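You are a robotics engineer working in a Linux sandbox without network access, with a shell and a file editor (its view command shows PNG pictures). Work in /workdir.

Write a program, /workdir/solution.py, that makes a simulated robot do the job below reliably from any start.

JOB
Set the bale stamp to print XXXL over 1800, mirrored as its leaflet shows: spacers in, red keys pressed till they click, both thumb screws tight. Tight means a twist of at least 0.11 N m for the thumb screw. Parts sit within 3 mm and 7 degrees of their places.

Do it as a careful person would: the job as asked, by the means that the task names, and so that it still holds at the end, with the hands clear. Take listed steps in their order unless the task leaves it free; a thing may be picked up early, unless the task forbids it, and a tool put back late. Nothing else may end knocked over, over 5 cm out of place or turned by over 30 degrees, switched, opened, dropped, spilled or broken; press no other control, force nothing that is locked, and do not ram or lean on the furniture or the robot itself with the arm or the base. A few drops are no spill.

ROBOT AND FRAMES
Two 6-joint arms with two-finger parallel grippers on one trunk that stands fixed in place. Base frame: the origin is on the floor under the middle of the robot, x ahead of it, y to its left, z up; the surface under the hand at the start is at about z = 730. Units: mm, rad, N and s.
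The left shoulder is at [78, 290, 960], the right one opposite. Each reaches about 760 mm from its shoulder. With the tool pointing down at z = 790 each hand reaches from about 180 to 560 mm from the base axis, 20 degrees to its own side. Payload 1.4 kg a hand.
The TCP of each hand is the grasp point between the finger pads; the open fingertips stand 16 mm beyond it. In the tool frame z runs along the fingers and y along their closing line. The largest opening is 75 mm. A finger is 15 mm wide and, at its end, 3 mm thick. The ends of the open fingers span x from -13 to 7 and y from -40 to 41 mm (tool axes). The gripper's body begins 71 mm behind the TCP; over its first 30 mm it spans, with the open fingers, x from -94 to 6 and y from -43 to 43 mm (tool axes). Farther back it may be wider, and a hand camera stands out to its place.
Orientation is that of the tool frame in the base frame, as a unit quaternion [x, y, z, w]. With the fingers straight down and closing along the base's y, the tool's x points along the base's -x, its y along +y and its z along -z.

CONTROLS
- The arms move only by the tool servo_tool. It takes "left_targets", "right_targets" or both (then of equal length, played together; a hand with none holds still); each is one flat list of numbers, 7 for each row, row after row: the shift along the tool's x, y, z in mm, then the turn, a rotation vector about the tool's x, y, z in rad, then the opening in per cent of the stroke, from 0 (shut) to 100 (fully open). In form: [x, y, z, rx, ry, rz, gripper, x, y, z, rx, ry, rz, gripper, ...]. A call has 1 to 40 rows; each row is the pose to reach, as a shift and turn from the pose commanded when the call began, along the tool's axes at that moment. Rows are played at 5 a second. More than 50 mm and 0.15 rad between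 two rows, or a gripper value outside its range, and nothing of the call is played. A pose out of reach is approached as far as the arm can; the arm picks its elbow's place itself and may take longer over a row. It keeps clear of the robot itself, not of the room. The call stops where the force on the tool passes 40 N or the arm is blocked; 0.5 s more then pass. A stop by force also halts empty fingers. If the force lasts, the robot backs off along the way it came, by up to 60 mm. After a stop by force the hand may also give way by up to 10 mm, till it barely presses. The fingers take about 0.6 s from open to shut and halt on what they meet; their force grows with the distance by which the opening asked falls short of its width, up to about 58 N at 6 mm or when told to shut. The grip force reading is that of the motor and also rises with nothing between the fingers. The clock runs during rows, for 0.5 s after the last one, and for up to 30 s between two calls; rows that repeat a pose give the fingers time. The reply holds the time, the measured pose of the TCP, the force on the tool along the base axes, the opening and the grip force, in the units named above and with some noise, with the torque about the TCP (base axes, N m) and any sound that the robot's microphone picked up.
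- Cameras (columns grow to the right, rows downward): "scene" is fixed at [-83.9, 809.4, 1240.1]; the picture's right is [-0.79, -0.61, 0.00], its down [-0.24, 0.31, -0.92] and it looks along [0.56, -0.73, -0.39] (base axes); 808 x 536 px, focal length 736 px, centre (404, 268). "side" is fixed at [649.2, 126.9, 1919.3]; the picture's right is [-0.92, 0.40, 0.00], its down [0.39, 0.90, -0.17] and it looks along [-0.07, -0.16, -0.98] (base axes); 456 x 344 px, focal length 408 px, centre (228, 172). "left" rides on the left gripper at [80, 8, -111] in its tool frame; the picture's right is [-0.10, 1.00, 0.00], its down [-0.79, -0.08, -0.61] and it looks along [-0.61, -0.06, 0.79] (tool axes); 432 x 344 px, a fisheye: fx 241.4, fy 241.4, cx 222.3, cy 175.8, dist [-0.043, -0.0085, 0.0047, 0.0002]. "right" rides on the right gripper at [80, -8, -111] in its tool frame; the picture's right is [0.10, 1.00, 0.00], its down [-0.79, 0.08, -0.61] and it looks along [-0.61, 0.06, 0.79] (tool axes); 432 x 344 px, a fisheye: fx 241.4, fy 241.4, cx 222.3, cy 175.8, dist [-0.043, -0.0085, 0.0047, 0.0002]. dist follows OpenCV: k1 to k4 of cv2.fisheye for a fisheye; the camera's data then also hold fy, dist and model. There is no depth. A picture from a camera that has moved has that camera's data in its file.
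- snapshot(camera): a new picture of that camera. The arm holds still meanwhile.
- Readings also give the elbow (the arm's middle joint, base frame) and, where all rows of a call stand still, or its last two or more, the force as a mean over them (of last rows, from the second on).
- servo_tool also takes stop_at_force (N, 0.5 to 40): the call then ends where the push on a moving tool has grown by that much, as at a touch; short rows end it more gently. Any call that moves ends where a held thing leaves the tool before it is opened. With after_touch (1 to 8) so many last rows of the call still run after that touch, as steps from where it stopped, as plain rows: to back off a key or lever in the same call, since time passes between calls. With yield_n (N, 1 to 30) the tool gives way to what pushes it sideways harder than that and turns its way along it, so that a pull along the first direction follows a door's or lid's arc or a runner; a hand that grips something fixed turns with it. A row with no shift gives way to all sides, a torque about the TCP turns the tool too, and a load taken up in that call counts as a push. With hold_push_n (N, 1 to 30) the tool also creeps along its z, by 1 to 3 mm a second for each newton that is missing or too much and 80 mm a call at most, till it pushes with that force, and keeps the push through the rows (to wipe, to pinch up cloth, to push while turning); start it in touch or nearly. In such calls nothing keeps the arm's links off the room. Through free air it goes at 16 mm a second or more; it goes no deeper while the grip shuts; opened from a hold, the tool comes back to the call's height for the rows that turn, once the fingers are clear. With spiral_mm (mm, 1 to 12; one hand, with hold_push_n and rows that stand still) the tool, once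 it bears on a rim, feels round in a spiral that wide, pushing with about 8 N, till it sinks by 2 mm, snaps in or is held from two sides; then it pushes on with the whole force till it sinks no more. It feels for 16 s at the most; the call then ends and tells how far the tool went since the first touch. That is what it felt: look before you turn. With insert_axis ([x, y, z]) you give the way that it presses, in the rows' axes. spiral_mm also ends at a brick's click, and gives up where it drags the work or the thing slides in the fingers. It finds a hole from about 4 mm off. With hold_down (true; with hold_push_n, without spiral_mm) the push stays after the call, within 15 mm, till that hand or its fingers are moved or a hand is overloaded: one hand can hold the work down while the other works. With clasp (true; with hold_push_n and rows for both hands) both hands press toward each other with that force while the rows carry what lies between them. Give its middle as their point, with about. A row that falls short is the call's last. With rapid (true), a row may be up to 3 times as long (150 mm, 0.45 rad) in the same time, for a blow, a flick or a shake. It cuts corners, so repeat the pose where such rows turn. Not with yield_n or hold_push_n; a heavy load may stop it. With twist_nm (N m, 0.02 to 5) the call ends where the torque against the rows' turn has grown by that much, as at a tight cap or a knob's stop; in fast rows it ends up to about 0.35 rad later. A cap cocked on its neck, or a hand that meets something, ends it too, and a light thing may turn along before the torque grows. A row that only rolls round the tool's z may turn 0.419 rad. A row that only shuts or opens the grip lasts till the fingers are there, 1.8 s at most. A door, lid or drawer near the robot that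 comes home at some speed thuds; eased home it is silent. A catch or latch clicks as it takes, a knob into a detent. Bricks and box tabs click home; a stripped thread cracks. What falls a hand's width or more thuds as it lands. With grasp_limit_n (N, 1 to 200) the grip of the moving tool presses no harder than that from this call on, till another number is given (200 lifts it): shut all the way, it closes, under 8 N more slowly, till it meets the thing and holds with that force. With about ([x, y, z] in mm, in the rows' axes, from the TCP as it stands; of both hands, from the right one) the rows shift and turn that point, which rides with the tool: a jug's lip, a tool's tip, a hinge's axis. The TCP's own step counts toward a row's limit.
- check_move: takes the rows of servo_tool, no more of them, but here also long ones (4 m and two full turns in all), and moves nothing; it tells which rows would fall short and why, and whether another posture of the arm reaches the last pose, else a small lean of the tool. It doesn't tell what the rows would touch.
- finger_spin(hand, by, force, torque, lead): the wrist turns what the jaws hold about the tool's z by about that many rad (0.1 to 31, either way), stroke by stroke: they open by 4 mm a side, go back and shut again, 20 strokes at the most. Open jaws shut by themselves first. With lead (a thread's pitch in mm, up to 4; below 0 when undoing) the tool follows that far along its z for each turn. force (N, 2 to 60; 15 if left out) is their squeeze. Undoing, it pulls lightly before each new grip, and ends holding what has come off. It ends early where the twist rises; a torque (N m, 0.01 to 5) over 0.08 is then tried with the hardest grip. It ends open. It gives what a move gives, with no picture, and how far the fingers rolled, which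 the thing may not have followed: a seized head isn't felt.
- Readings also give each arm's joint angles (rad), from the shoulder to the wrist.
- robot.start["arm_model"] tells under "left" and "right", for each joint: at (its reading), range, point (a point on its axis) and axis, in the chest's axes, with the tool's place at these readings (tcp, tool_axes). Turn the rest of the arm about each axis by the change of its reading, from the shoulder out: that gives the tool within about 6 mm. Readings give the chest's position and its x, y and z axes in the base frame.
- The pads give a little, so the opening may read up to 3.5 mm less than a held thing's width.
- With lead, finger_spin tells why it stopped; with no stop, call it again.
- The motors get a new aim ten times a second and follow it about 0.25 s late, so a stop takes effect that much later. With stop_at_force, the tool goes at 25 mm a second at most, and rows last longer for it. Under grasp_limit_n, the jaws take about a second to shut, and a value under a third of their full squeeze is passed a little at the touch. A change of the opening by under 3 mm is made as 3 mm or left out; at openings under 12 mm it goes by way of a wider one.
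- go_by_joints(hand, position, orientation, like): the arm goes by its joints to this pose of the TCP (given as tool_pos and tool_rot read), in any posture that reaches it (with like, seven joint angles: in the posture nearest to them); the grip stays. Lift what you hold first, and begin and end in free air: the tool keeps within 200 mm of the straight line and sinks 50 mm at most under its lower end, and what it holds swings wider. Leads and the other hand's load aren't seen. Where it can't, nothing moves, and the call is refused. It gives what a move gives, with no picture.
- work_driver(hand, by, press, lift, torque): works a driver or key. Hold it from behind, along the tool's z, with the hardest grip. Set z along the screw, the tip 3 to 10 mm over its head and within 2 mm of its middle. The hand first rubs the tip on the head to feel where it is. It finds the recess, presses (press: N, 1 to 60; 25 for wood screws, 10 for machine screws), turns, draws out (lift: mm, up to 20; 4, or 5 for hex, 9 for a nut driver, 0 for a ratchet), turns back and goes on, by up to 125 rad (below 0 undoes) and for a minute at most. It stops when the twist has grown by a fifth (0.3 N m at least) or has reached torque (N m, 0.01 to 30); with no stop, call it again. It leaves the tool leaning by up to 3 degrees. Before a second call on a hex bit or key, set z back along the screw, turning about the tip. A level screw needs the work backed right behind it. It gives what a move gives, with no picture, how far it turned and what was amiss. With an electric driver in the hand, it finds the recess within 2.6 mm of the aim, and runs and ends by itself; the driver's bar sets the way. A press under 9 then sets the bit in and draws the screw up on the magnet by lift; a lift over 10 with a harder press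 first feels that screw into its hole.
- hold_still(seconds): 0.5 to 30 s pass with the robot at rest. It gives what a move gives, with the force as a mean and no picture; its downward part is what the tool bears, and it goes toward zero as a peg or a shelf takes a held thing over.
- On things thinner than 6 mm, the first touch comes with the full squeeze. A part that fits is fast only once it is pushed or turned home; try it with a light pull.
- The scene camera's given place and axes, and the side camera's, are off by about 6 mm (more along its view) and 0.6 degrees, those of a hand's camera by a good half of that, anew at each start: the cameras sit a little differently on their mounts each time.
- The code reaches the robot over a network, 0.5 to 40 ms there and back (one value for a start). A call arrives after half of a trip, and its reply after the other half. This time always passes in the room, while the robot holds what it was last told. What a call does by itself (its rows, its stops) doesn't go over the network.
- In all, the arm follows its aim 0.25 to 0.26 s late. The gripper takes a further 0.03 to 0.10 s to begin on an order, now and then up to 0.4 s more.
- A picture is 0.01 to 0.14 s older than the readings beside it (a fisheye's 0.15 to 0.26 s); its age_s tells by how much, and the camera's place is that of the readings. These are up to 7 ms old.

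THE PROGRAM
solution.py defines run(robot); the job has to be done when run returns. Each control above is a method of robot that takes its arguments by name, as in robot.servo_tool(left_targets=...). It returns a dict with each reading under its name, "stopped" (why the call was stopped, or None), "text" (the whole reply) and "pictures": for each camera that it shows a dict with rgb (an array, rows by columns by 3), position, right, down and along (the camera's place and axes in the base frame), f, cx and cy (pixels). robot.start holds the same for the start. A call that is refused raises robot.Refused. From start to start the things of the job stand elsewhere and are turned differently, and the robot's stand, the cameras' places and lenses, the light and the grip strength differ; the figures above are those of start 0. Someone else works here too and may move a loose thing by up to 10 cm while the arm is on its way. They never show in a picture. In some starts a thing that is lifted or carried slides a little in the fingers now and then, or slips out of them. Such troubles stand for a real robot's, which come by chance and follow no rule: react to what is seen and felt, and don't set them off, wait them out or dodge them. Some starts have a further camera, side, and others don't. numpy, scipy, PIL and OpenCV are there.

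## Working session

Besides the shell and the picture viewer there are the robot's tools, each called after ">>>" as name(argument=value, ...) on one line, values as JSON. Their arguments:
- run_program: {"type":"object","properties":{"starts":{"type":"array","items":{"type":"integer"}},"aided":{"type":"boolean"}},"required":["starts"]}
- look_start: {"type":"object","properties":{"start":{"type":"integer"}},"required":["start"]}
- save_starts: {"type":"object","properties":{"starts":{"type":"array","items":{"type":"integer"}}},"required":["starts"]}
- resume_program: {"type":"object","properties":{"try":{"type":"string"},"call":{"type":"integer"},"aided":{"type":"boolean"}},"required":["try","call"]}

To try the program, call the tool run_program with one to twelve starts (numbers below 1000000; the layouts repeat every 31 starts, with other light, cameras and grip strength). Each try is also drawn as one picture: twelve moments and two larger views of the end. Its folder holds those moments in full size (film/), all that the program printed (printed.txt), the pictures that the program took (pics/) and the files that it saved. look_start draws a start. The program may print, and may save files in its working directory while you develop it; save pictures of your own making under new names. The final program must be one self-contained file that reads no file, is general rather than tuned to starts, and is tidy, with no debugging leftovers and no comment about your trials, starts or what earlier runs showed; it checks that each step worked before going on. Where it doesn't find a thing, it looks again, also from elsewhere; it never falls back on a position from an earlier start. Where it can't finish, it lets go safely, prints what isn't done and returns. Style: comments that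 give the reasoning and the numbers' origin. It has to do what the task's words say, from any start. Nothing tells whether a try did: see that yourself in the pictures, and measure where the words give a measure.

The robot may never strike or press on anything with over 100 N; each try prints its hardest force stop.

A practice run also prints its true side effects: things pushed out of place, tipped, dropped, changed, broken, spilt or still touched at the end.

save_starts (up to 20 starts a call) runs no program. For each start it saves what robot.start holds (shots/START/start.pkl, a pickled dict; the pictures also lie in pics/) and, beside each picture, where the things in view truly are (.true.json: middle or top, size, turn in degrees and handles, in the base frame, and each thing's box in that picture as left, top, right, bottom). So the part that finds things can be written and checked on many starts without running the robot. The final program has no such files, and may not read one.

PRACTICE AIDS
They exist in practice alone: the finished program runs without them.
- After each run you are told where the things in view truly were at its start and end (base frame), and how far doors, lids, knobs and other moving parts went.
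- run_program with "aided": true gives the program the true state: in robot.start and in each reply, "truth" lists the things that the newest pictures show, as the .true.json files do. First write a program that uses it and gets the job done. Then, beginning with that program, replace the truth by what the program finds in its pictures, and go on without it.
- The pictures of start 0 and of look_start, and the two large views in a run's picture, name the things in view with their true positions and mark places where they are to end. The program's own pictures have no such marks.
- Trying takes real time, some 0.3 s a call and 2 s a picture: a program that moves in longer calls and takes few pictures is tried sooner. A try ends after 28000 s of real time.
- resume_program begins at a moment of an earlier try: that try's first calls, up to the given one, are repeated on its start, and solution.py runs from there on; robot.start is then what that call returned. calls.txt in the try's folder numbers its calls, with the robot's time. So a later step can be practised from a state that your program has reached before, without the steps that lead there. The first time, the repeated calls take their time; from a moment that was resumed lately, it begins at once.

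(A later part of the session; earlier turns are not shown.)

```bash
cd /workdir && cat src/a_geom.py src/b_view.py src/c_hand.py
```

```text
import collections
import contextlib
import functools
import itertools
import operator

import cv2
import numpy as np
from scipy.sparse import csgraph, csr_matrix
from scipy.spatial.transform import Rotation

# ======================================================================================
# Geometry. A pose is a 4 x 4 matrix; lengths are in mm and angles in rad.
# ======================================================================================

DEG = np.pi / 180
UP = np.array([0.0, 0.0, 1.0])
inv = np.linalg.inv
norm = np.linalg.norm


def rx(a):
    c, s = np.cos(a), np.sin(a)
    return np.array([[1, 0, 0], [0, c, -s], [0, s, c]])


def ry(a):
    c, s = np.cos(a), np.sin(a)
    return np.array([[c, 0, s], [0, 1, 0], [-s, 0, c]])


def rz(a):
    c, s = np.cos(a), np.sin(a)
    return np.array([[c, -s, 0], [s, c, 0], [0, 0, 1]])


def from_rotvec(v):
    return cv2.Rodrigues(np.asarray(v, float))[0]


def to_rotvec(R):
    return Rotation.from_matrix(R[:3, :3]).as_rotvec()


def pose(position=(0, 0, 0), R=None):
    T = np.eye(4)
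    T[:3, 3] = position
    if R is not None:
        T[:3, :3] = R
    return T


def apply(T, points):
    return np.asarray(points, float) @ T[:3, :3].T + T[:3, 3]


def shifted(T, by):
    return pose(T[:3, 3] + by, T[:3, :3])


def raised(poses, by):
    return pose(by * UP) @ poses


def nudged(T, x):
    """T shifted by x[:3] and turned about its own origin by x[3:6], in the outer axes."""
    return pose(T[:3, 3] + x[:3], from_rotvec(x[3:6]) @ T[:3, :3])


def slid(T, x):
    """T moved over a level surface: shifted by x[:2] and turned about the vertical by x[2]."""
    return pose(T[:3, 3] + [x[0], x[1], 0], rz(x[2]) @ T[:3, :3])


def gap(A, B):
    """The six numbers x for which nudged(A, x) is B."""
    return np.r_[B[:3, 3] - A[:3, 3], to_rotvec(B[:3, :3] @ A[:3, :3].T)]


def yaw_of(T):
    return np.arctan2(T[1, 0], T[0, 0])


def wrapped(angle, period=2 * np.pi):
    return (angle + period / 2) % period - period / 2


def unit(v):
    return v / (norm(v, axis=-1, keepdims=True) + 1e-12)


CORNERS = np.array(list(itertools.product((-0.5, 0.5), repeat=3)))


def ray_box(origin, rays, T, size):
    """How many ray lengths from the origin each ray enters the box; infinity for a miss."""
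    o = apply(inv(T), origin)
    d = rays @ T[:3, :3] + 1e-12
    a, b = (-0.5 * np.asarray(size) - o) / d, (0.5 * np.asarray(size) - o) / d
    near, far = np.minimum(a, b).max(-1), np.maximum(a, b).min(-1)
    return np.where((near < far) & (near > 0), near, np.inf)


def box_distance(points, T, size):
    """Signed distance of points from a box (negative inside it)."""
    d = np.abs((points - T[:3, 3]) @ T[:3, :3]) - 0.5 * np.asarray(size)
    return norm(np.maximum(d, 0), axis=-1) + np.minimum(d.max(-1), 0)


def slopes(function, x):
    value = function(x)
    return np.stack([function(x + d) - value for d in np.eye(len(x)) * 1e-3], -1) / 1e-3


def solve(residual, x, steps=4, robust=1.5):
    """Gauss-Newton from x on, where residuals and x alike count in standard deviations.

    Cauchy weights keep residuals well over robust from pulling. Returns x and the
    information (inverse covariance) that the residuals alone give on it.
    """
    for _ in range(steps):
        r, J = residual(x), slopes(residual, x)
        weighted = J.T / (1 + (r / robust) ** 2)
        information = weighted @ J
        x = x - np.linalg.solve(information + np.eye(len(x)), weighted @ r + x)
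    return x, information


# ======================================================================================
# Arm kinematics. The lengths and ranges are those of robot.start["arm_model"], which has
# a dummy third joint; the six real joints have a closed-form inverse.
# ======================================================================================

SIDE = {"left": -1, "right": 1}
ARM_ROOT = {"left": np.array([60.0, 300.0, 960.0]), "right": np.array([60.0, -300.0, 960.0])}
SHOULDER_OUT, UPPER_ARM, WRIST_LINK = 20.0, 264.0, 74.0
FOREARM = np.array([-60.0, 0.0, 245.0])
WRIST_TO_TCP = np.array([44.0, 0.0, 166.3])
JOINT_LOW = np.array([-2.583, -1.536, 0.035, -1.536, 0.035, -2.059])
JOINT_HIGH = np.array([3.019, 2.059, 3.054, 1.536, 3.107, 2.059])
ELBOW_STRAIGHT = np.arctan2(-FOREARM[0], FOREARM[2])


def forward(hand, q):
    """The TCP's pose in the base frame."""
    s = SIDE[hand]
    R = rz(s * q[0])
    p = ARM_ROOT[hand] + R[:, 0] * SHOULDER_OUT
    R = R @ ry(q[1])
    p = p + R[:, 2] * UPPER_ARM
    R = R @ ry(q[2])
    p = p + R @ FOREARM
    R = R @ ry(q[3])
    p = p + R[:, 2] * WRIST_LINK
    R = R @ rx(s * (q[4] - np.pi / 2)) @ rz(s * q[5])
    return pose(p + R @ WRIST_TO_TCP, R)


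def inverse(hand, T):
    """Joint angles (elbow up, limits unchecked) for poses (..., 4, 4) in the base frame.

    Beyond the arm's length the elbow comes out straight.
    """
    s, R = SIDE[hand], T[..., :3, :3]
    x, y, z = np.moveaxis(T[..., :3, 3] - R @ WRIST_TO_TCP - ARM_ROOT[hand], -1, 0)
    swing = np.arctan2(y, x)
    # The tool's axes as seen from the plane that the arm bends in.
    cos, sin = np.cos(swing)[..., None], np.sin(swing)[..., None]
    outward, across = cos * R[..., 0, :] + sin * R[..., 1, :], cos * R[..., 1, :] - sin * R[..., 0, :]
    pitch = np.arctan2(outward[..., 2], R[..., 2, 2]) % (2 * np.pi)
    lean = -np.arcsin(np.clip(across[..., 2], -1, 1))
    roll = np.arctan2(across[..., 0], across[..., 1])
    out = np.hypot(x, y) - SHOULDER_OUT - WRIST_LINK * np.sin(pitch)
    up = z - WRIST_LINK * np.cos(pitch)
    fore = norm(FOREARM)
    cosine = np.clip((out**2 + up**2 - UPPER_ARM**2 - fore**2) / (2 * UPPER_ARM * fore), -1, 1)
    bend = np.arccos(cosine)
    shoulder = np.arctan2(out, up) - np.arctan2(fore * np.sin(bend), UPPER_ARM + fore * cosine)
    elbow = bend + ELBOW_STRAIGHT
    return np.stack([s * swing, shoulder, elbow, pitch - shoulder - elbow,
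                     np.pi / 2 + s * lean, s * roll], -1)


# ======================================================================================
# Pictures
# ======================================================================================

BOARD_COLOUR = np.array([66.0, 94.0, 126.0], np.float32)  # the board's blue in neutral light


def blurred(image, sigma):
    return cv2.GaussianBlur(image, (0, 0), sigma)


def ramp(value, none, full):
    """0 up to none, 1 from full on, and linear between them."""
    return np.clip((value - none) / (full - none), 0, 1)


def materials(rgb, burnt):
    """How much (0 to 1) each pixel looks like each material. burnt marks saturated channels.

    The logs of red over green and of green over blue hardly change with shading. They are
    about (0.14, 0.33) for wood, (0.22, 0.95) for brass, (0.88, 0.11) for the red keys,
    (-0.06, -0.02) for slate, (-0.04, 0.05) for the table and (-0.32, -0.27) for the board.
    """
    r, g, b = np.moveaxis(np.log(rgb + 8), -1, 0)
    u, v, grey = r - g, g - b, rgb.mean(2)
    # In bright light red burns out first, then green, and blur spreads that by 2 pixels. What
    # is left of the blue's shortfall still tells wood from the table; the lost ratios are theirs.
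    red_lost = burnt[..., 0] | (grown(burnt[..., 0], 2) & (v > 0.04))
    u = np.where(red_lost, np.maximum(u, np.interp(v, (0.06, 0.14), (-0.04, 0.14))), u)
    v = np.where(burnt[..., 1], np.maximum(v, np.interp(v, (0.06, 0.14), (0.05, 0.33))), v)
    neutral = ramp(u, -0.24, -0.14) * ramp(u, 0.1, 0.02) * ramp(v, 0.2, 0.1)
    # Slate differs from the table by being a little bluer, or much darker than all around it.
    around = cv2.morphologyEx(grey, cv2.MORPH_CLOSE, np.ones((41, 41), np.uint8))
    slate = np.maximum(ramp(blurred(v, 1.0), 0.04, 0.0), ramp(grey / (around + 1), 0.7, 0.45))
    return {"wood": ramp(u, -0.04, 0.08) * ramp(u, 0.45, 0.3) * ramp(v, 0.0, 0.14) * ramp(v, 0.7, 0.55),
            "brass": ramp(v, 0.35, 0.7) * ramp(u, 0.6, 0.45),
            "red": ramp(u, 0.25, 0.6),
            "slate": neutral * slate,
            "bare": ramp(u, 0.06, 0.02) * ramp(v, 0.2, 0.12) * ramp(v - u, -0.25, -0.15)
            * np.maximum(ramp(grey, 40, 60), ramp(u, -0.14, -0.24))}


def grown(mask, pixels):
    """The mask dilated by so many pixels, or eroded for a negative number."""
    disc = cv2.getStructuringElement(cv2.MORPH_ELLIPSE, (2 * abs(pixels) + 1,) * 2)
    return (cv2.dilate if pixels > 0 else cv2.erode)(mask.astype(np.uint8), disc) > 0


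def sample(image, pixels, order=cv2.INTER_LINEAR):
    """The image's values at an array (..., 2) of pixel places; 0 outside it."""
    shape = pixels.shape[:-1] + image.shape[2:]
    flat = pixels.reshape(-1, 2).astype(np.float32)
    count = len(flat)
    # cv2.remap takes maps of under 32767 a side, so the places are folded into rows.
    folded = np.vstack([flat, np.zeros((256 - count % 256, 2), np.float32)]).reshape(-1, 256, 2)
    values = cv2.remap(image.astype(np.float32, copy=False), folded, None, order)
    return values.reshape((-1,) + image.shape[2:])[:count].reshape(shape)


class View:
    """A picture, its lens, and the camera's pose C (x right, y down, z along the view)."""

    def __init__(self, picture):
        u, _, v = np.linalg.svd(np.c_[picture["right"], picture["down"], picture["along"]])
        self.C = pose(picture["position"], u @ v)
        self.focal = np.array([picture["f"], picture.get("fy", picture["f"])])
        self.centre = np.array([picture["cx"], picture["cy"]])
        self.angles = np.linspace(0, 1.5, 600)
        if picture.get("model") == "fisheye":
            self.radii = self.angles * np.polyval([*picture["dist"][::-1], 1], self.angles**2)
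        else:
            self.radii = np.tan(self.angles)
        # Every camera has its own cast and exposure. The board is the one large blue thing
        # (its blue is over 1.4 times its red), so it serves as the colour card.
        rgb = np.asarray(picture["rgb"], np.float32)
        soft = blurred(rgb, 1.0)
        # Wood and brass that face the light may burn out to nearly white.
        self.glare = cv2.dilate(ramp(soft[..., :2].min(2), 225, 250), np.ones((3, 3)))
        board = grown((soft[..., 2] > 1.28 * soft[..., 0]) & (soft[..., 2] > 45), -3)
        if board.sum() > 300:
            rgb = rgb * (BOARD_COLOUR / np.median(rgb[board], 0))
        self.rgb = blurred(rgb, 0.6)
        self.grey = self.rgb.mean(2)
        self.blueness = self.rgb[..., 2] - self.rgb[..., 0]
        self.blue = blurred(self.rgb[..., 2] - 1.5 * self.rgb[..., 0], 0.7) > 0
        self.materials = materials(self.rgb, soft > 240)
        # A fisheye leaves the picture's corners black.
        self.free = ~grown(grown(soft.max(2) < 9, -3), 7)
        self.free[[0, 1, -2, -1]] = self.free[:, [0, 1, -2, -1]] = False

    def project(self, points, C=None):
        C = self.C if C is None else C
        c = (points - C[:3, 3]) @ C[:3, :3]
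        aside = np.hypot(c[..., 0], c[..., 1]) + 1e-9
        radius = np.interp(np.arctan2(aside, c[..., 2]), self.angles, self.radii)
        return self.centre + self.focal * c[..., :2] * (radius / aside)[..., None]

    def rays(self, pixels):
        xy = (np.asarray(pixels, float) - self.centre) / self.focal
        radius = norm(xy, axis=-1, keepdims=True) + 1e-9
        angle = np.interp(radius, self.radii, self.angles)
        return np.concatenate([xy / radius * np.sin(angle), np.cos(angle)], -1) @ self.C[:3, :3].T

    def outline(self, points, C=None):
        """Mask of the convex hull of the points' pixels."""
        hull = cv2.convexHull(np.round(self.project(points, C) * 16).astype(np.int32))
        return cv2.fillConvexPoly(np.zeros(self.free.shape, np.uint8), hull, 1, shift=4) > 0

    def sees(self, points, boxes=()):
        """Which points lie in the free part of the picture with none of the boxes in front."""
        seen = sample(self.free, self.project(points), cv2.INTER_NEAREST) > 0
        eye = self.C[:3, 3]
        for T, size in boxes:
            seen &= ray_box(eye, points - eye, T, np.asarray(size) - 0.3) > 1
        return seen


def cut(corners, piece, closed=True, trim=0.0):
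    """A polyline as an array (n, 2, 3) of straight pieces about so long, less trim at corners."""
    corners = np.asarray(corners, float)
    pieces = []
    for a, b in zip(corners, np.roll(corners, -1, 0) if closed else corners[1:]):
        along = unit(b - a) * trim
        points = np.linspace(a + along, b - along, max(1, round(norm(b - a) / piece)) + 1)
        pieces.append(np.stack([points[:-1], points[1:]], 1))
    return np.vstack(pieces)


def rectangle(x0, x1, y0, y1, z):
    return [(x0, y0, z), (x1, y0, z), (x1, y1, z), (x0, y1, z)]


def circle(centre, radius, count):
    a = np.arange(count) * 2 * np.pi / count
    return np.asarray(centre, float) + radius * np.c_[np.cos(a), np.sin(a), 0 * a]


class Matches:
    """Where pieces of model edges really lie in a picture, sought across their projections.

    The image is averaged along each piece, which lifts faint lines out of the grain. kind is
    "line" (a bright line), "step" (any step) or "inside" (the image is higher on the left of
    the piece, which is the inside of an anticlockwise outline). reach is the search's range
    in pixels, full the response that earns a match its full weight, and noise its standard
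    error in pixels. A wide search keeps three candidates a piece, for consensus() to choose.
    """

    def __init__(self, view, C, pieces, image, kind, reach, full, noise, masked=True):
        self.view, self.noise, self.sought = view, noise, len(pieces)
        along = np.linspace(0.05, 0.95, 9)[None, :, None]
        pixels = view.project(pieces[:, :1] * (1 - along) + pieces[:, 1:] * along, C)
        tangent = unit(pixels[:, -1] - pixels[:, 0])
        normal = np.c_[tangent[:, 1], -tangent[:, 0]]
        offsets = np.arange(-reach - 1, reach + 1.1, 0.5)
        places = pixels[:, None] + normal[:, None, None] * offsets[None, :, None, None]
        profile = sample(image, places, cv2.INTER_CUBIC).mean(2)
        response = profile[:, 1:-1] if kind == "line" else profile[:, 2:] - profile[:, :-2]
        if kind == "step":
            response = np.abs(response) if response.ndim == 2 else norm(response, axis=2)
        before, middle, after = response[:, :-2], response[:, 1:-1], response[:, 2:]
        peaks = middle * ((middle >= before) & (middle > after))
        if masked:
            peaks = peaks * sample(view.free, places[:, 2:-2, 4])
        column = np.argsort(-peaks, 1)[:, :3 if reach > 4 else 1]
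        piece = np.indices(column.shape)[0]
        strong = peaks[piece, column] > 0.2 * full
        at = (piece[strong], column[strong])
        offset = offsets[at[1] + 2] + 0.25 * (before[at] - after[at]) / (
            before[at] - 2 * middle[at] + after[at])
        self.weight = np.minimum(1.25 * peaks[at] / full - 0.25, 1)
        self.points, self.normal = pieces.mean(1)[at[0]], normal[at[0]]
        self.found = pixels[at[0], 4] + self.normal * offset[:, None]

    def errors(self, C):
        """Pixel errors with the camera at C in the frame that the pieces were given in."""
        return ((self.view.project(self.points, C) - self.found) * self.normal).sum(1)

    def residual(self, C):
        return self.errors(C) * self.weight / self.noise

    def support(self, C, within=0.7):
        """The summed weight of the matches that agree with C."""
        return self.weight[np.abs(self.errors(C)) < within].sum()


def consensus(errors, weight, count, tolerance, tries=150):
    """The x (count numbers, each 0 +- 1) that brings the most weight within the tolerance.

    Each try draws matches one after the other, each among those that its earlier ones still
    allow, and takes them in by a Kalman step; the try that most matches agree with wins.
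    """
    rng = np.random.default_rng(0)
    start = errors(np.zeros(count))
    J = slopes(errors, np.zeros(count))
    x, P = np.zeros((tries, count)), np.tile(np.eye(count), (tries, 1, 1))
    spread = np.tile((J**2).sum(1) + (tolerance / 2) ** 2, (tries, 1))
    each = np.arange(tries)
    for _ in range(2 * count if len(start) else 0):
        error = start + x @ J.T
        k = np.argmax(2 * np.log(weight) - error**2 / (2 * spread) + rng.gumbel(size=error.shape), 1)
        gain = (P @ J[k][..., None])[..., 0] / np.sqrt(spread[each, k])[:, None]
        x -= gain * (error[each, k] / np.sqrt(spread[each, k]))[:, None]
        P -= gain[:, :, None] * gain[:, None]
        spread -= (gain @ J.T) ** 2
    agreed = np.exp(-0.5 * ((start + x @ J.T) / tolerance) ** 2) @ weight
    return x[np.argmax(agreed - 0.25 * (x**2).sum(1))]


# ======================================================================================
# The gripper as its own camera sees it. Figures are in the tool frame; the finger's profile
# was triangulated from hand pictures at several openings.
# ======================================================================================

STROKE = 75.0
MOUNT = {hand: pose([80.5, -7.9 * s, -110.4],
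                    rz(-(90 + 5.62 * s) * DEG) @ rx(37.72 * DEG) @ rz(np.pi))
         for hand, s in SIDE.items()}
MOUNT_SIGMA = np.array([3, 2, 5, 0.005, 0.005, 0.005])
TIP_Z = 16.5
# The edges that bound a finger in the picture; y counts from half the opening outward.
FINGER_FRONT = np.array([(6.8, 3.1, 14), (6.8, 4.2, 8), (6.8, 7.35, -10), (6.8, 15.5, -30),
                         (6.8, 20.5, -42)])
FINGER_BACK = np.array([(-3.7, -0.1, 15), (-15.2, 0.3, 5), (-39.7, 1.5, -25), (-54.6, 2.1, -42)])
FINGER_END = np.array([(6.3, 0.7, 16.7), (6.3, 1.6, 16.7)])
# Its cross sections: z, the back edge's x and the outer face's y.
FINGER = np.array([(TIP_Z, -5, 2.6), (5, -14, 4.6), (-10, -26, 7.3), (-25, -38, 13.4),
                   (-42, -55, 20.5), (-55, -94, 25)])


def finger_section(row, opening, side):
    z, back, outer = row
    return np.array([(x, side * (opening / 2 + y), z) for x in (6.8, back) for y in (0, outer)])


def gripper_mask(view, mount, opening):
    """The pixels that the hand's own fingers and body cover."""
    mask = view.outline(CORNERS * [101, 124, 60] + [-43.5, 0, -88], mount)
    for side in (-1, 1):
        sections = [finger_section(row, opening, side) for row in FINGER]
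        sections.append(sections[-1] - 12 * UP)
        for pair in zip(sections, sections[1:]):
            mask |= view.outline(np.vstack(pair), mount)
    return mask


def match_fingers(hand, views):
    """Finds the fingers' edges in the views, which tells how the camera sits on its mount."""
    edges = np.vstack([cut(FINGER_FRONT, 4, False), cut(FINGER_BACK, 6, False),
                       cut(FINGER_END, 0.3, False)])
    x = np.zeros(6)
    for reach in (10, 4, 3, 1.5):
        found = [Matches(view, nudged(MOUNT[hand], x * MOUNT_SIGMA),
                         (edges + [0, view.opening / 2, 0]) * [1, side, 1], view.rgb, "step",
                         reach, 15, max(0.3, reach / 5), masked=False)
                 for view in views for side in (-1, 1)]
        x, information = solve(lambda x: np.concatenate(
            [m.residual(nudged(MOUNT[hand], x * MOUNT_SIGMA)) for m in found]), x)
    # The profile's own errors are the same in every view, so all count as half of one.
    return x, np.linalg.cholesky(information / (2 * len(views)) + 1e-6 * np.eye(6)).T


def hand_points(hand, opening, spare):
    """Points all over the hand, for keeping it off things: spare mm clear of the fingertips
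    and more farther up, where an error of angle adds to that."""
    points = []
    for z in (TIP_Z, 12, 6, 0, -8, -16, -25, -34, -42, -48, -55, -66):
        back, outer = (np.interp(-z, -FINGER[:, 0], FINGER[:, k]) for k in (1, 2))
        clear = spare + 0.02 * (TIP_Z - z)
        xs = np.linspace(back - clear, 6.8 + clear, 2 + int(-back / 14))
        ys = np.linspace(0, outer + clear, 2 + int(outer / 14))
        points += [(x, side * (opening / 2 + y), z) for x in xs for y in ys for side in (-1, 1)]
    body = [level_points(np.linspace(-98, 10, count), np.linspace(-45, 45, 7), z).reshape(-1, 3)
            for z, count in ((-66, 7), (-85, 2), (-105, 2))]
    camera = MOUNT[hand][:3, 3]
    boom = np.linspace((-10, 0, -98), camera + 12 * UP, 8)
    housing = [apply(MOUNT[hand], np.array(c) * 14) for c in itertools.product((-1, 0, 1), repeat=3)]
    motors = [circle((-WRIST_TO_TCP[0], 0, z), r, 8) for z, r in ((-120, 40), (-166, 70))]
    return np.vstack([points, *body, boom, housing, *motors])


def camera_room(hand, T, q):
    """How many mm the camera may still come nearer to the upper arm, for poses in the base frame
    and their joint angles. The robot refuses to bring it within about 75 mm of that link's axis."""
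    swing, lean = SIDE[hand] * q[..., :1], q[..., 1:2]
    outward = np.cos(swing) * [1, 0, 0] + np.sin(swing) * [0, 1, 0]
    link = np.sin(lean) * outward + np.cos(lean) * UP
    way = T[..., :3, :] @ MOUNT[hand][:, 3] - ARM_ROOT[hand] - SHOULDER_OUT * outward
    return norm(np.cross(way, link), axis=-1) - 85
```

```bash
cd /workdir && cat src/d_bench.py src/f_arm.py src/g_room.py
```

```text
# ======================================================================================
# The bench. The arms' readings are off by several degrees, far more than the fits allow,
# so all work is done in the frame of the blue board, whose printed grid tells each picture
# where it was taken from: origin in the middle of its top, x to the right, y away from the
# robot, z up. The holder's frame is alike, with x toward its handle. The sizes were
# measured in hand pictures against the grid.
# ======================================================================================

BOARD_HALF = np.array([320.0, 165.0])
TABLE_Z = -10.0
BOARD_BOX = (pose(TABLE_Z / 2 * UP), (*2 * BOARD_HALF, -TABLE_Z))
BOARD_OUTLINE = cut(rectangle(-320, 320, -165, 165, 0), 20, trim=4)
GRID = np.vstack([cut([(x, -150, 0), (x, 150, 0)], 25, False) for x in range(-300, 301, 50)]
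                 + [cut([(-300, y, 0), (300, y, 0)], 25, False) for y in range(-150, 151, 50)])

PLATE_TOP, WALL_TOP = 8.0, 18.0
ROW_Y = (28.0, -28.0)  # the leaflet's upper row, then its lower one
CHANNEL_HALF = np.array([55.0, 11.3])
FRAME_HALF = np.array([61.3, 20.0])
BOSS_X, BOSS_RADIUS = (-86.0, 86.0), 8.5
PLATE_BOX = (pose([0, 0, PLATE_TOP / 2]), (200, 100, PLATE_TOP))
HANDLE_BOX = (pose([139, 0, 9]), (78, 18, 18))
HOLDER_BOXES = ([PLATE_BOX, HANDLE_BOX]
                + [(pose([0, y, WALL_TOP / 2]), (*2 * FRAME_HALF, WALL_TOP)) for y in ROW_Y]
                + [(pose([x, 0, WALL_TOP / 2]), (17, 17, WALL_TOP)) for x in BOSS_X])
PLATE_OUTLINE = cut(rectangle(-100, 100, -50, 50, PLATE_TOP), 8, trim=2)
# Beside the channels the plate is only a shaded ledge, whose edge does not show truly.
PLATE_OUTLINE = PLATE_OUTLINE[np.abs(PLATE_OUTLINE[:, :, 0]).min(1) > FRAME_HALF[0]]
# The channels' inner edges are left out: their chamfers shine differently from each side.
WALL_EDGES = np.vstack(
    [cut(rectangle(-FRAME_HALF[0], FRAME_HALF[0], y - FRAME_HALF[1], y + FRAME_HALF[1], WALL_TOP),
         8, trim=2) for y in ROW_Y]
    + [cut(circle((x, 0, WALL_TOP), BOSS_RADIUS, 14), 8) for x in BOSS_X])


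def level_points(xs, ys, z=0.0):
    x, y = np.meshgrid(xs, ys)
    return np.stack([x, y, np.full(x.shape, float(z))], -1)


def on_board(points, inset=0.0):
    return (np.abs(np.asarray(points)[..., :2]) < BOARD_HALF - inset).all(-1)


def holder_boxes(holder):
    return [(holder @ T, size) for T, size in HOLDER_BOXES]


def find_board(views, height):
    """The board's rough pose in the base frame, and the share of it that shows blue.

    Slides a rectangle of its size over the pictures, laid out flat at its height.
    """
    cell, best = 5.0, (-np.inf, None, 0.0)
    flat = level_points(np.arange(-800, 800, cell), np.arange(0, 1000, cell), height)
    size = tuple(int(n) for n in 2 * BOARD_HALF / cell)
    for yaw in np.arange(-170, -9, 2) * DEG:
        points = flat @ rz(yaw).T
        blue = np.mean([sample(view.blue, view.project(points)) for view in views], 0)
        inside = cv2.blur(blue, size)
        around = cv2.blur(blue, (size[0] + 16, size[1] + 16))
        _, score, _, (i, j) = cv2.minMaxLoc(blurred(2 * inside - 1.5 * around, 1.5))
        if score > best[0]:
            best = (score, pose(points[j, i], rz(yaw)), inside[j, i])
    return best[1:]


def fit_camera(view, spread, holder, holder_mm, boxes):
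    """Fits view.C, and the holder's pose if one is given, to the grid and the outlines.

    spread is the covariance of view.C as it stands, and holder_mm the doubt about the
    holder. Leaves in the view the information that the picture gives on its pose, and the
    shares of the board's and the holder's outline that lie where the fit puts them. Returns
    the holder's pose.
    """
    start, scale = view.C, np.linalg.cholesky(spread)
    boxes = list(boxes) + (holder_boxes(holder) if holder is not None else [])
    # The grid is only some 3 grey levels brighter than the blue around it.
    clean = grown(view.blue & view.free, -2).astype(np.float32)
    lines = (view.grey - blurred(view.grey * clean, 2) / (blurred(clean, 2) + 1e-3)) * clean
    lines = np.clip(lines * 95 / np.maximum(view.grey, 40), -6, 6)
    blueness = np.maximum(view.blueness, -5)

    def holder_at(x):
        return None if holder is None else slid(holder, x[6:] * holder_mm * [1, 1, 1 / 80])

    def cameras(x):
        C = nudged(start, scale @ x[:6])
        return [C, C] + ([inv(holder_at(x)) @ C] * 2 if holder is not None else [])

    def search(x, reach):
        view.C = cameras(x)[0]
        edges = [(BOARD_OUTLINE, blueness, "inside", 12), (GRID, lines, "line", 2.5),
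                 (PLATE_OUTLINE, view.rgb[..., 0], "inside", 14),
                 (WALL_EDGES, view.rgb[..., 0], "inside", 14)]
        return [Matches(view, C, pieces[view.sees(apply(view.C @ inv(C), pieces), boxes).all(1)],
                        image, kind, reach, full, max(0.4, reach / 5))
                for C, (pieces, image, kind, full) in zip(cameras(x), edges)]

    # The search covers three standard deviations, as seen from some 200 mm away.
    doubt = view.focal[0] * (np.sqrt(np.trace(spread[3:, 3:]) / 3) + holder_mm / 200)
    x = np.zeros(9)
    for reach in [r for r in (min(round(3 * doubt), 50), round(doubt)) if r > 6] + [6]:
        found = search(x, reach)
        share = min(1.0, reach / (3 * doubt))
        x = x + share * consensus(
            lambda d: np.concatenate([m.errors(C) for m, C in zip(found, cameras(x + share * d))]),
            np.concatenate([m.weight for m in found]), 9, 0.6 + reach / 30)
    for reach in (3, 2, 1.5):
        found = search(x, reach)
        x, information = solve(
            lambda x: np.concatenate([m.residual(C) for m, C in zip(found, cameras(x))]), x, 3)
    view.C = cameras(x)[0]
    of_camera = inv(inv(information + np.eye(9))[:6, :6]) - np.eye(6)
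    view.information = inv(scale).T @ of_camera @ inv(scale)
    support, sought = np.array([(m.support(C), m.sought) for m, C in zip(found, cameras(x))]).T
    view.board_share = support[0] / (sought[0] + 5)
    view.holder_share = support[2:].sum() / (sought[2:].sum() + 10)
    return holder_at(x)


def find_holder(views):
    """The holder's rough pose on the board from located views, or None.

    It shows as a grey plate with a red-brown handle at one end, and blue around it.
    """
    cell, best = 3.0, (0.0, None)
    flat = level_points(np.arange(-420, 421, cell), np.arange(-270, 271, cell), PLATE_TOP)
    layers, count = np.zeros(flat.shape, np.float32), 0.1
    for view in views:
        pixels = view.project(flat)
        r, g, b = np.moveaxis(sample(view.rgb, pixels), -1, 0)
        seen = sample(view.free, pixels) * on_board(flat)
        kinds = np.stack([(b < 1.35 * r) & (r < 1.25 * b), r > 1.35 * g, b > 1.5 * r], -1)
        layers, count = layers + kinds * seen[..., None], count + seen[..., None]
    layers = (layers / count).astype(np.float32)
    around = level_points(np.arange(-180, 181, cell), np.arange(-180, 181, cell), 4)
    for yaw in np.arange(-180, 180, 3) * DEG:
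        plate, handle = (box_distance(around @ rz(yaw), *box) for box in (PLATE_BOX, HANDLE_BOX))
        parts = [(plate < 0, 0.6), (handle < 0, 0.2), ((plate > 0) & (plate < 12), 0.2)]
        template = np.stack([weight * m / m.sum() for m, weight in parts], -1).astype(np.float32)
        _, score, _, (i, j) = cv2.minMaxLoc(cv2.matchTemplate(layers, template, cv2.TM_CCORR))
        if score > best[0]:
            middle = len(around) // 2
            best = (score, pose(flat[j + middle, i + middle] * [1, 1, 0], rz(yaw)))
    return best[1] if best[0] > 0.5 else None


# ======================================================================================
# An arm, calibrated by its own camera. All poses here are true poses in the board's frame.
# ======================================================================================

class Trouble(Exception):
    """A step that did not work out; the caller may look again and retry."""


def tool_pose(position, heading, tilt=0.0):
    """A pose with a level closing line. heading is the way that the camera looks, and tilt
    swings the fingertips from straight down toward it."""
    return pose(position, rz(heading) @ ry(np.pi - tilt))


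# What may be wrong with the readings: where the arm's root is (6), the joints' zeros (6),
# how much three joints sag under the arm's weight (3) and the camera's mount (6).
ERROR_SIGMA = np.r_[20, 20, 4, 0.008, 0.02, 0.03, [0.05] * 6, 0.008, 0.006, 0.005, MOUNT_SIGMA]
SAG = np.array([0.007, 0.017, 0.008])  # rad at full leverage, the mean of several calibrations
POSE_SCATTER = np.diag([0.5, 0.5, 0.5, 0.002, 0.002, 0.002]) ** 2  # what that model leaves over

# Friction leaves each joint up to 0.01 rad short of its aim, on the side that it came from.
# So a landing first wags the wrist by more than that and then comes in slowly; the shortfall
# is then nearly the same each time (LANDING_LAG, +-0.7 mm at the tool) and is aimed off for.
WAG = np.array([0.0, 0.0, 0.0, 0.025, 0.025, 0.025])
LANDING_LAG = np.array([0.0, -0.005, -0.001, 0.009, 0.007, 0.008])
FRICTION = np.array([0.001, 0.005, 0.003, 0.009, 0.007, 0.008])  # each joint's lag in slow motion
ROW_MM, ROW_RAD = 40.0, 0.135  # a little under what servo_tool takes between two rows


class Arm:
    def __init__(self, robot, hand, board):
        self.robot, self.hand, self.other = robot, hand, None
        self.root = inv(board) @ pose(ARM_ROOT[hand])
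        self.errors, self.doubt = np.zeros(21), np.eye(21)  # in units of ERROR_SIGMA
        self.sightings, self.fingers = {}, (np.zeros(6), np.zeros((6, 6)))
        self.local = np.eye(4)  # what the last view showed beyond the model, good near that pose
        self.lag = LANDING_LAG.copy()
        self.sounds = ""
        self.failures = []  # the tool's poses in grips that did not hold
        self.read(robot.start)
        self.aim, self.exact = forward(hand, self.q), False  # the commanded pose in the base frame
        self.goal, self.lead = self.q, np.zeros(6)  # the readings wanted, and the aim beyond them
        self.opening = STROKE
        self.part, self.held = None, None  # what is in the fingers, and its pose in the tool frame

    # ---- The model of the readings' errors ----

    def base(self, errors):
        own = nudged(np.eye(4), errors[:6] * ERROR_SIGMA[:6])
        return self.root @ own @ pose(-ARM_ROOT[self.hand])

    @staticmethod
    def offsets(q, errors):
        e = errors * ERROR_SIGMA
        shoulder, pitch, lean = (SAG + e[12:15]) * [np.sin(q[1]), np.sin(q[1:4].sum()), np.cos(q[4])]
        return e[6:12] + [0, shoulder, 0, pitch, lean, 0]

    def tool_at(self, q, errors=None):
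        errors = self.errors if errors is None else errors
        return self.base(errors) @ forward(self.hand, q + self.offsets(q, errors))

    def mount(self, errors=None):
        return nudged(MOUNT[self.hand], (self.errors if errors is None else errors)[15:] * MOUNT_SIGMA)

    def camera_at(self, q, errors):
        return self.tool_at(q, errors) @ self.mount(errors)

    @property
    def tool(self):
        return self.local @ self.tool_at(self.q)

    def expected_camera(self, q):
        """The camera's pose by the readings q, and its covariance."""
        C = self.camera_at(q, self.errors)
        J = slopes(lambda e: gap(C, self.camera_at(q, e)), self.errors)
        return C, J @ self.doubt @ J.T + POSE_SCATTER

    def learn(self, view):
        """Refits the errors to the located views: the first ones, which are far apart, and
        the latest ones, which are near the present work."""
        information = inv(inv(view.information + 1e-5 * inv(POSE_SCATTER)) + POSE_SCATTER)
        self.sightings[view.number] = (view.q, view.C, np.linalg.cholesky(information).T)
        sightings = list(self.sightings.values())
        del sightings[10:-14]

        def residual(e):
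            return np.concatenate([W @ gap(self.camera_at(q, e), C) for q, C, W in sightings]
                                  + [self.fingers[1] @ (e[15:] - self.fingers[0])])

        if len(sightings) < 8:
            self.errors, _ = solve(residual, self.errors, 2, robust=100)
        self.errors, information = solve(residual, self.errors, 2, robust=4)
        self.doubt = inv(information + np.eye(21))
        self.local = view.C @ inv(self.camera_at(view.q, self.errors))

    def joints_for(self, T):
        """The readings at which the tool truly is at T."""
        q = inverse(self.hand, inv(self.local @ self.base(self.errors)) @ T)
        return q - self.offsets(q - self.offsets(q, self.errors), self.errors)

    def ease(self, T):
        """How far (rad) poses keep the joints from their ends; below 0 they are out of reach.

        Within 0.3 rad of a straight elbow the arm no longer follows small steps.
        """
        T = inv(self.base(self.errors)) @ T
        q = inverse(self.hand, T)
        read = q - (self.errors * ERROR_SIGMA)[6:12]
        return np.min([np.minimum(read - JOINT_LOW, JOINT_HIGH - read).min(-1) - 0.07,
                       np.minimum(q[..., 2], read[..., 2]) - ELBOW_STRAIGHT - 0.3,
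                       camera_room(self.hand, T, q) / 100], 0)

    # ---- Moving ----

    def read(self, reply):
        self.reply = reply
        self.q = np.delete(reply[f"{self.hand}_joint angles"], 2)
        self.width = reply[f"{self.hand}_gripper_width"]
        self.sounds += str(reply.get("heard") or "")

    @property
    def latched(self):
        """Whether a catch has snapped in since sounds was cleared, and not popped out again."""
        return self.sounds.rfind("snap") > self.sounds.rfind("pop")

    def synchronise(self):
        """Makes the commanded pose known exactly, as the rows count from it. In free air only."""
        aim = forward(self.hand, self.q)
        try:
            self.read(self.robot.go_by_joints(
                hand=self.hand, position=aim[:3, 3].tolist(),
                orientation=Rotation.from_matrix(aim[:3, :3]).as_quat().tolist(),
                like=np.insert(self.q, 2, 0).tolist()))
        except self.robot.Refused:
            say("REFUSED", traceback.format_exc()[-200:])  # DEV
            return  # it is tried again before the next move
        self.aim, self.exact = aim, True

    def play(self, joints, opening=None, **options):
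        """Plays rows of joint readings, with rows put in where a step is too long."""
        if opening is not None:
            self.opening = min(opening, STROKE)
        aims, last = [], inverse(self.hand, self.aim)
        for q in joints:
            step = gap(forward(self.hand, last), forward(self.hand, q))
            count = int(max(norm(step[:3]) / ROW_MM, norm(step[3:]) / ROW_RAD)) + 1
            aims += [forward(self.hand, p) for p in np.linspace(last, q, count + 1)[1:]]
            last = q
        while aims:
            rows, start = [], inv(self.aim)
            # A call ends before its turn nears pi, where a rotation vector flips.
            while aims and len(rows) < 40 and not (rows and norm(rows[-1][3:6]) > 2.8):
                self.aim = aims.pop(0)
                rows.append(np.r_[gap(np.eye(4), start @ self.aim), 100 * self.opening / STROKE])
            self.read(self.robot.servo_tool(
                **{f"{self.hand}_targets": np.ravel(rows).tolist()}, **options))
            if self.reply["stopped"]:
                aims = []
                for arm in (self, self.other):  # a stop sets both commands to the measured poses
                    arm.read(self.reply)
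                    arm.aim, arm.exact = forward(arm.hand, arm.q), False
            elif np.abs(inverse(self.hand, self.aim) - self.q).max() > 0.4:
                aims = []  # the arm has been left behind, and more rows would only wind it up
                say("left behind", self.reply["text"][-300:])  # DEV
                self.synchronise()
        if self.part and (self.width < 8 or "left the tool" in str(self.reply["stopped"])):
            self.part = None
            raise Trouble("a part slipped out of the fingers")
        return not self.reply["stopped"]

    def line(self, A, B, step=25.0):
        """Joint readings along the straight way from pose A (left out) to pose B."""
        way = gap(A, B)
        count = int(max(norm(way[:3]) / step, norm(way[3:]) / 0.12)) + 1
        return [self.joints_for(nudged(A, way * k / count)) for k in range(1, count + 1)]

    def swing(self, A, B):
        """Joint readings from A to B, easing in and out, never lower than the straight line,
        and far enough out for the camera to pass the upper arm."""
        first, last = self.joints_for(A), self.joints_for(B)
        count = int(max(norm(gap(A, B)[:3]) / 30, np.abs(last - first).max() / 0.13)) + 1
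        joints = []
        for share in np.arange(1, count + 1) / count:
            share -= 0.08 * np.sin(2 * np.pi * share)
            q = first + (last - first) * share
            here = self.local @ self.tool_at(q)
            dip = np.interp(share, (0, 1), (A[2, 3], B[2, 3])) - here[2, 3]
            crowding = max(-camera_room(self.hand, forward(self.hand, q), q), 0)
            outward = unit((here[:3, 3] - self.root[:3, 3]) * [1, 1, 0])
            here = shifted(here, max(dip, 0) * UP + 1.5 * crowding * outward)
            joints.append(self.joints_for(here) if crowding or self.ease(here) > 0 else q)
        return joints

    def move(self, T, step=25.0, **options):
        """Goes straight to T, to within the 2 or 3 mm that friction leaves."""
        joints = self.line(self.tool, T, step)
        return self.play(joints + joints[-1:], **options)

    def land(self, T, height=12.0, way=None, free=True, **options):
        """Comes down on T from that height, to about a millimetre, after the rows of way.

        A landing in free air also teaches the lag. Returns by how much the tool is off."""
        top, low = shifted(T, height * UP), shifted(T, min(height, 12) * UP)
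        wagged = pose(top[:3, 3], (self.local @ self.tool_at(self.joints_for(top) + WAG))[:3, :3])
        joints = (self.line(self.tool, top) if way is None else way)[:-1]
        joints += [self.joints_for(nudged(wagged, gap(wagged, top) * k)) for k in (0, 0, 0.5, 1)]
        joints += self.line(top, low, 8) if height > 12 else []
        joints += [self.joints_for(shifted(T, h * UP)) for h in (9, 6, 4, 2, 0, 0) if h < height]
        self.goal, self.lead = joints[-1], -self.lag
        if self.play([q + self.lead for q in joints], **options) and free:
            self.lag += 0.15 * np.clip(self.q - joints[-1], -0.015, 0.015)
        return self.tool[:3, 3] - T[:3, 3]

    def glide(self, poses, **options):
        """Goes on from a landing through closely spaced poses, aiming off for the friction."""
        joints = []
        for q in map(self.joints_for, poses):
            self.goal, self.lead = q, np.clip(self.lead + 2 * (q - self.goal), -FRICTION, FRICTION)
            joints.append(q + self.lead)
        return self.play(joints + joints[-1:], **options)

    def relax(self):
        """Aims the joints at where they are, or the hand would spring on as the fingers open."""
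        self.play([self.q] * 2)

    def grip(self, opening, rows=3, **options):
        return self.play([inverse(self.hand, self.aim)] * rows, opening, **options)


# ======================================================================================
# What is in the way: a map of heights over the board's plane. Hands come and go
# vertically, so a pose that is clear has a clear approach too.
# ======================================================================================

CELL, MAP_HALF = 2.0, np.array([700.0, 600.0])
# Each arm's half of the slab that they stand on, in the base frame: as measured in scene
# pictures, plus 8 mm.
SLAB = {hand: (pose([0, -220 * s, 823]), (360, 440, 80)) for hand, s in SIDE.items()}


class HeightMap:
    def __init__(self, z=None):
        self.z = np.full((2 * MAP_HALF[::-1] / CELL).astype(int), TABLE_Z, np.float32) if z is None else z

    def copy(self):
        return HeightMap(self.z.copy())

    @staticmethod
    def cells(points):
        return (np.asarray(points)[..., :2] + MAP_HALF) / CELL

    def add(self, T, size):
        """Raises the map under a box to the box's top."""
        corners = apply(T, CORNERS * size)
        hull = cv2.convexHull(np.round(self.cells(corners) * 16).astype(np.int32))
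        under = cv2.fillConvexPoly(np.zeros(self.z.shape, np.uint8), hull, 1, shift=4) > 0
        self.z[under] = np.maximum(self.z[under], corners[:, 2].max())
        return self

    def at(self, points):
        i = np.clip(self.cells(points) + 0.5, 0, np.array(self.z.shape[::-1]) - 1).astype(int)
        return self.z[i[..., 1], i[..., 0]]

    def headroom(self, poses, points):
        """For each of the poses (..., 4, 4), how far its lowest point stays above the map."""
        if len(poses) > 1000:  # in halves, to save memory
            return np.concatenate([self.headroom(half, points) for half in np.array_split(poses, 2)])
        placed = points @ np.swapaxes(poses[..., :3, :3], -1, -2) + poses[..., None, :3, 3]
        return (placed[..., 2] - self.at(placed)).min(-1)


def clutter(views, boxes):
    """The heights of the board and of the things around it, apart from the boxes.

    A point is taken as solid if most views show neither board, table nor wood there, and
    if the same holds for all points under it."""
    step = 4
    ground = level_points(*(np.arange(-half, half, step) + (step - CELL) / 2 for half in MAP_HALF))
    beyond = box_distance(ground, *BOARD_BOX)
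    near = (beyond < 130) & (ground[..., 1] > -BOARD_HALF[1])
    points = ground[near] + np.arange(step, 64, step)[:, None, None] * UP
    points[..., 2] += TABLE_Z * ~on_board(points)
    solid = count = np.zeros(points.shape[:2])
    for view in views:
        known = np.any([view.outline(apply(T, CORNERS * size)) for T, size in boxes], 0)
        free = view.free & ~grown(known, 3)
        odd = np.clip(1 - view.materials["bare"] - view.materials["wood"], 0, 1)
        pixels, weight = view.project(points), ramp(norm(points - view.C[:3, 3], axis=-1), 600, 330)
        solid, count = solid + weight * sample(odd * free, pixels), count + weight * sample(free, pixels)
    height = np.zeros(near.shape, np.float32)
    height[near] = step * np.cumprod(solid > 0.5 * count + 0.3, 0).sum(0)
    # Pale tops are carved away, so a thing counts as 10 mm higher than its highest part nearby.
    height = grown(grown(height > 0, -1), 1) * (cv2.dilate(height, np.ones((9, 9))) + 10)
    # Farther out than the views reach, leaflets and tubs stand on the table.
    height = np.maximum(height, np.clip(beyond - 100, 0, 130) * ramp(ground[..., 1], -200, 200))
    height += TABLE_Z * ~on_board(ground, -1)
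    return HeightMap(np.kron(height, np.ones((round(step / CELL),) * 2)).astype(np.float32))
```

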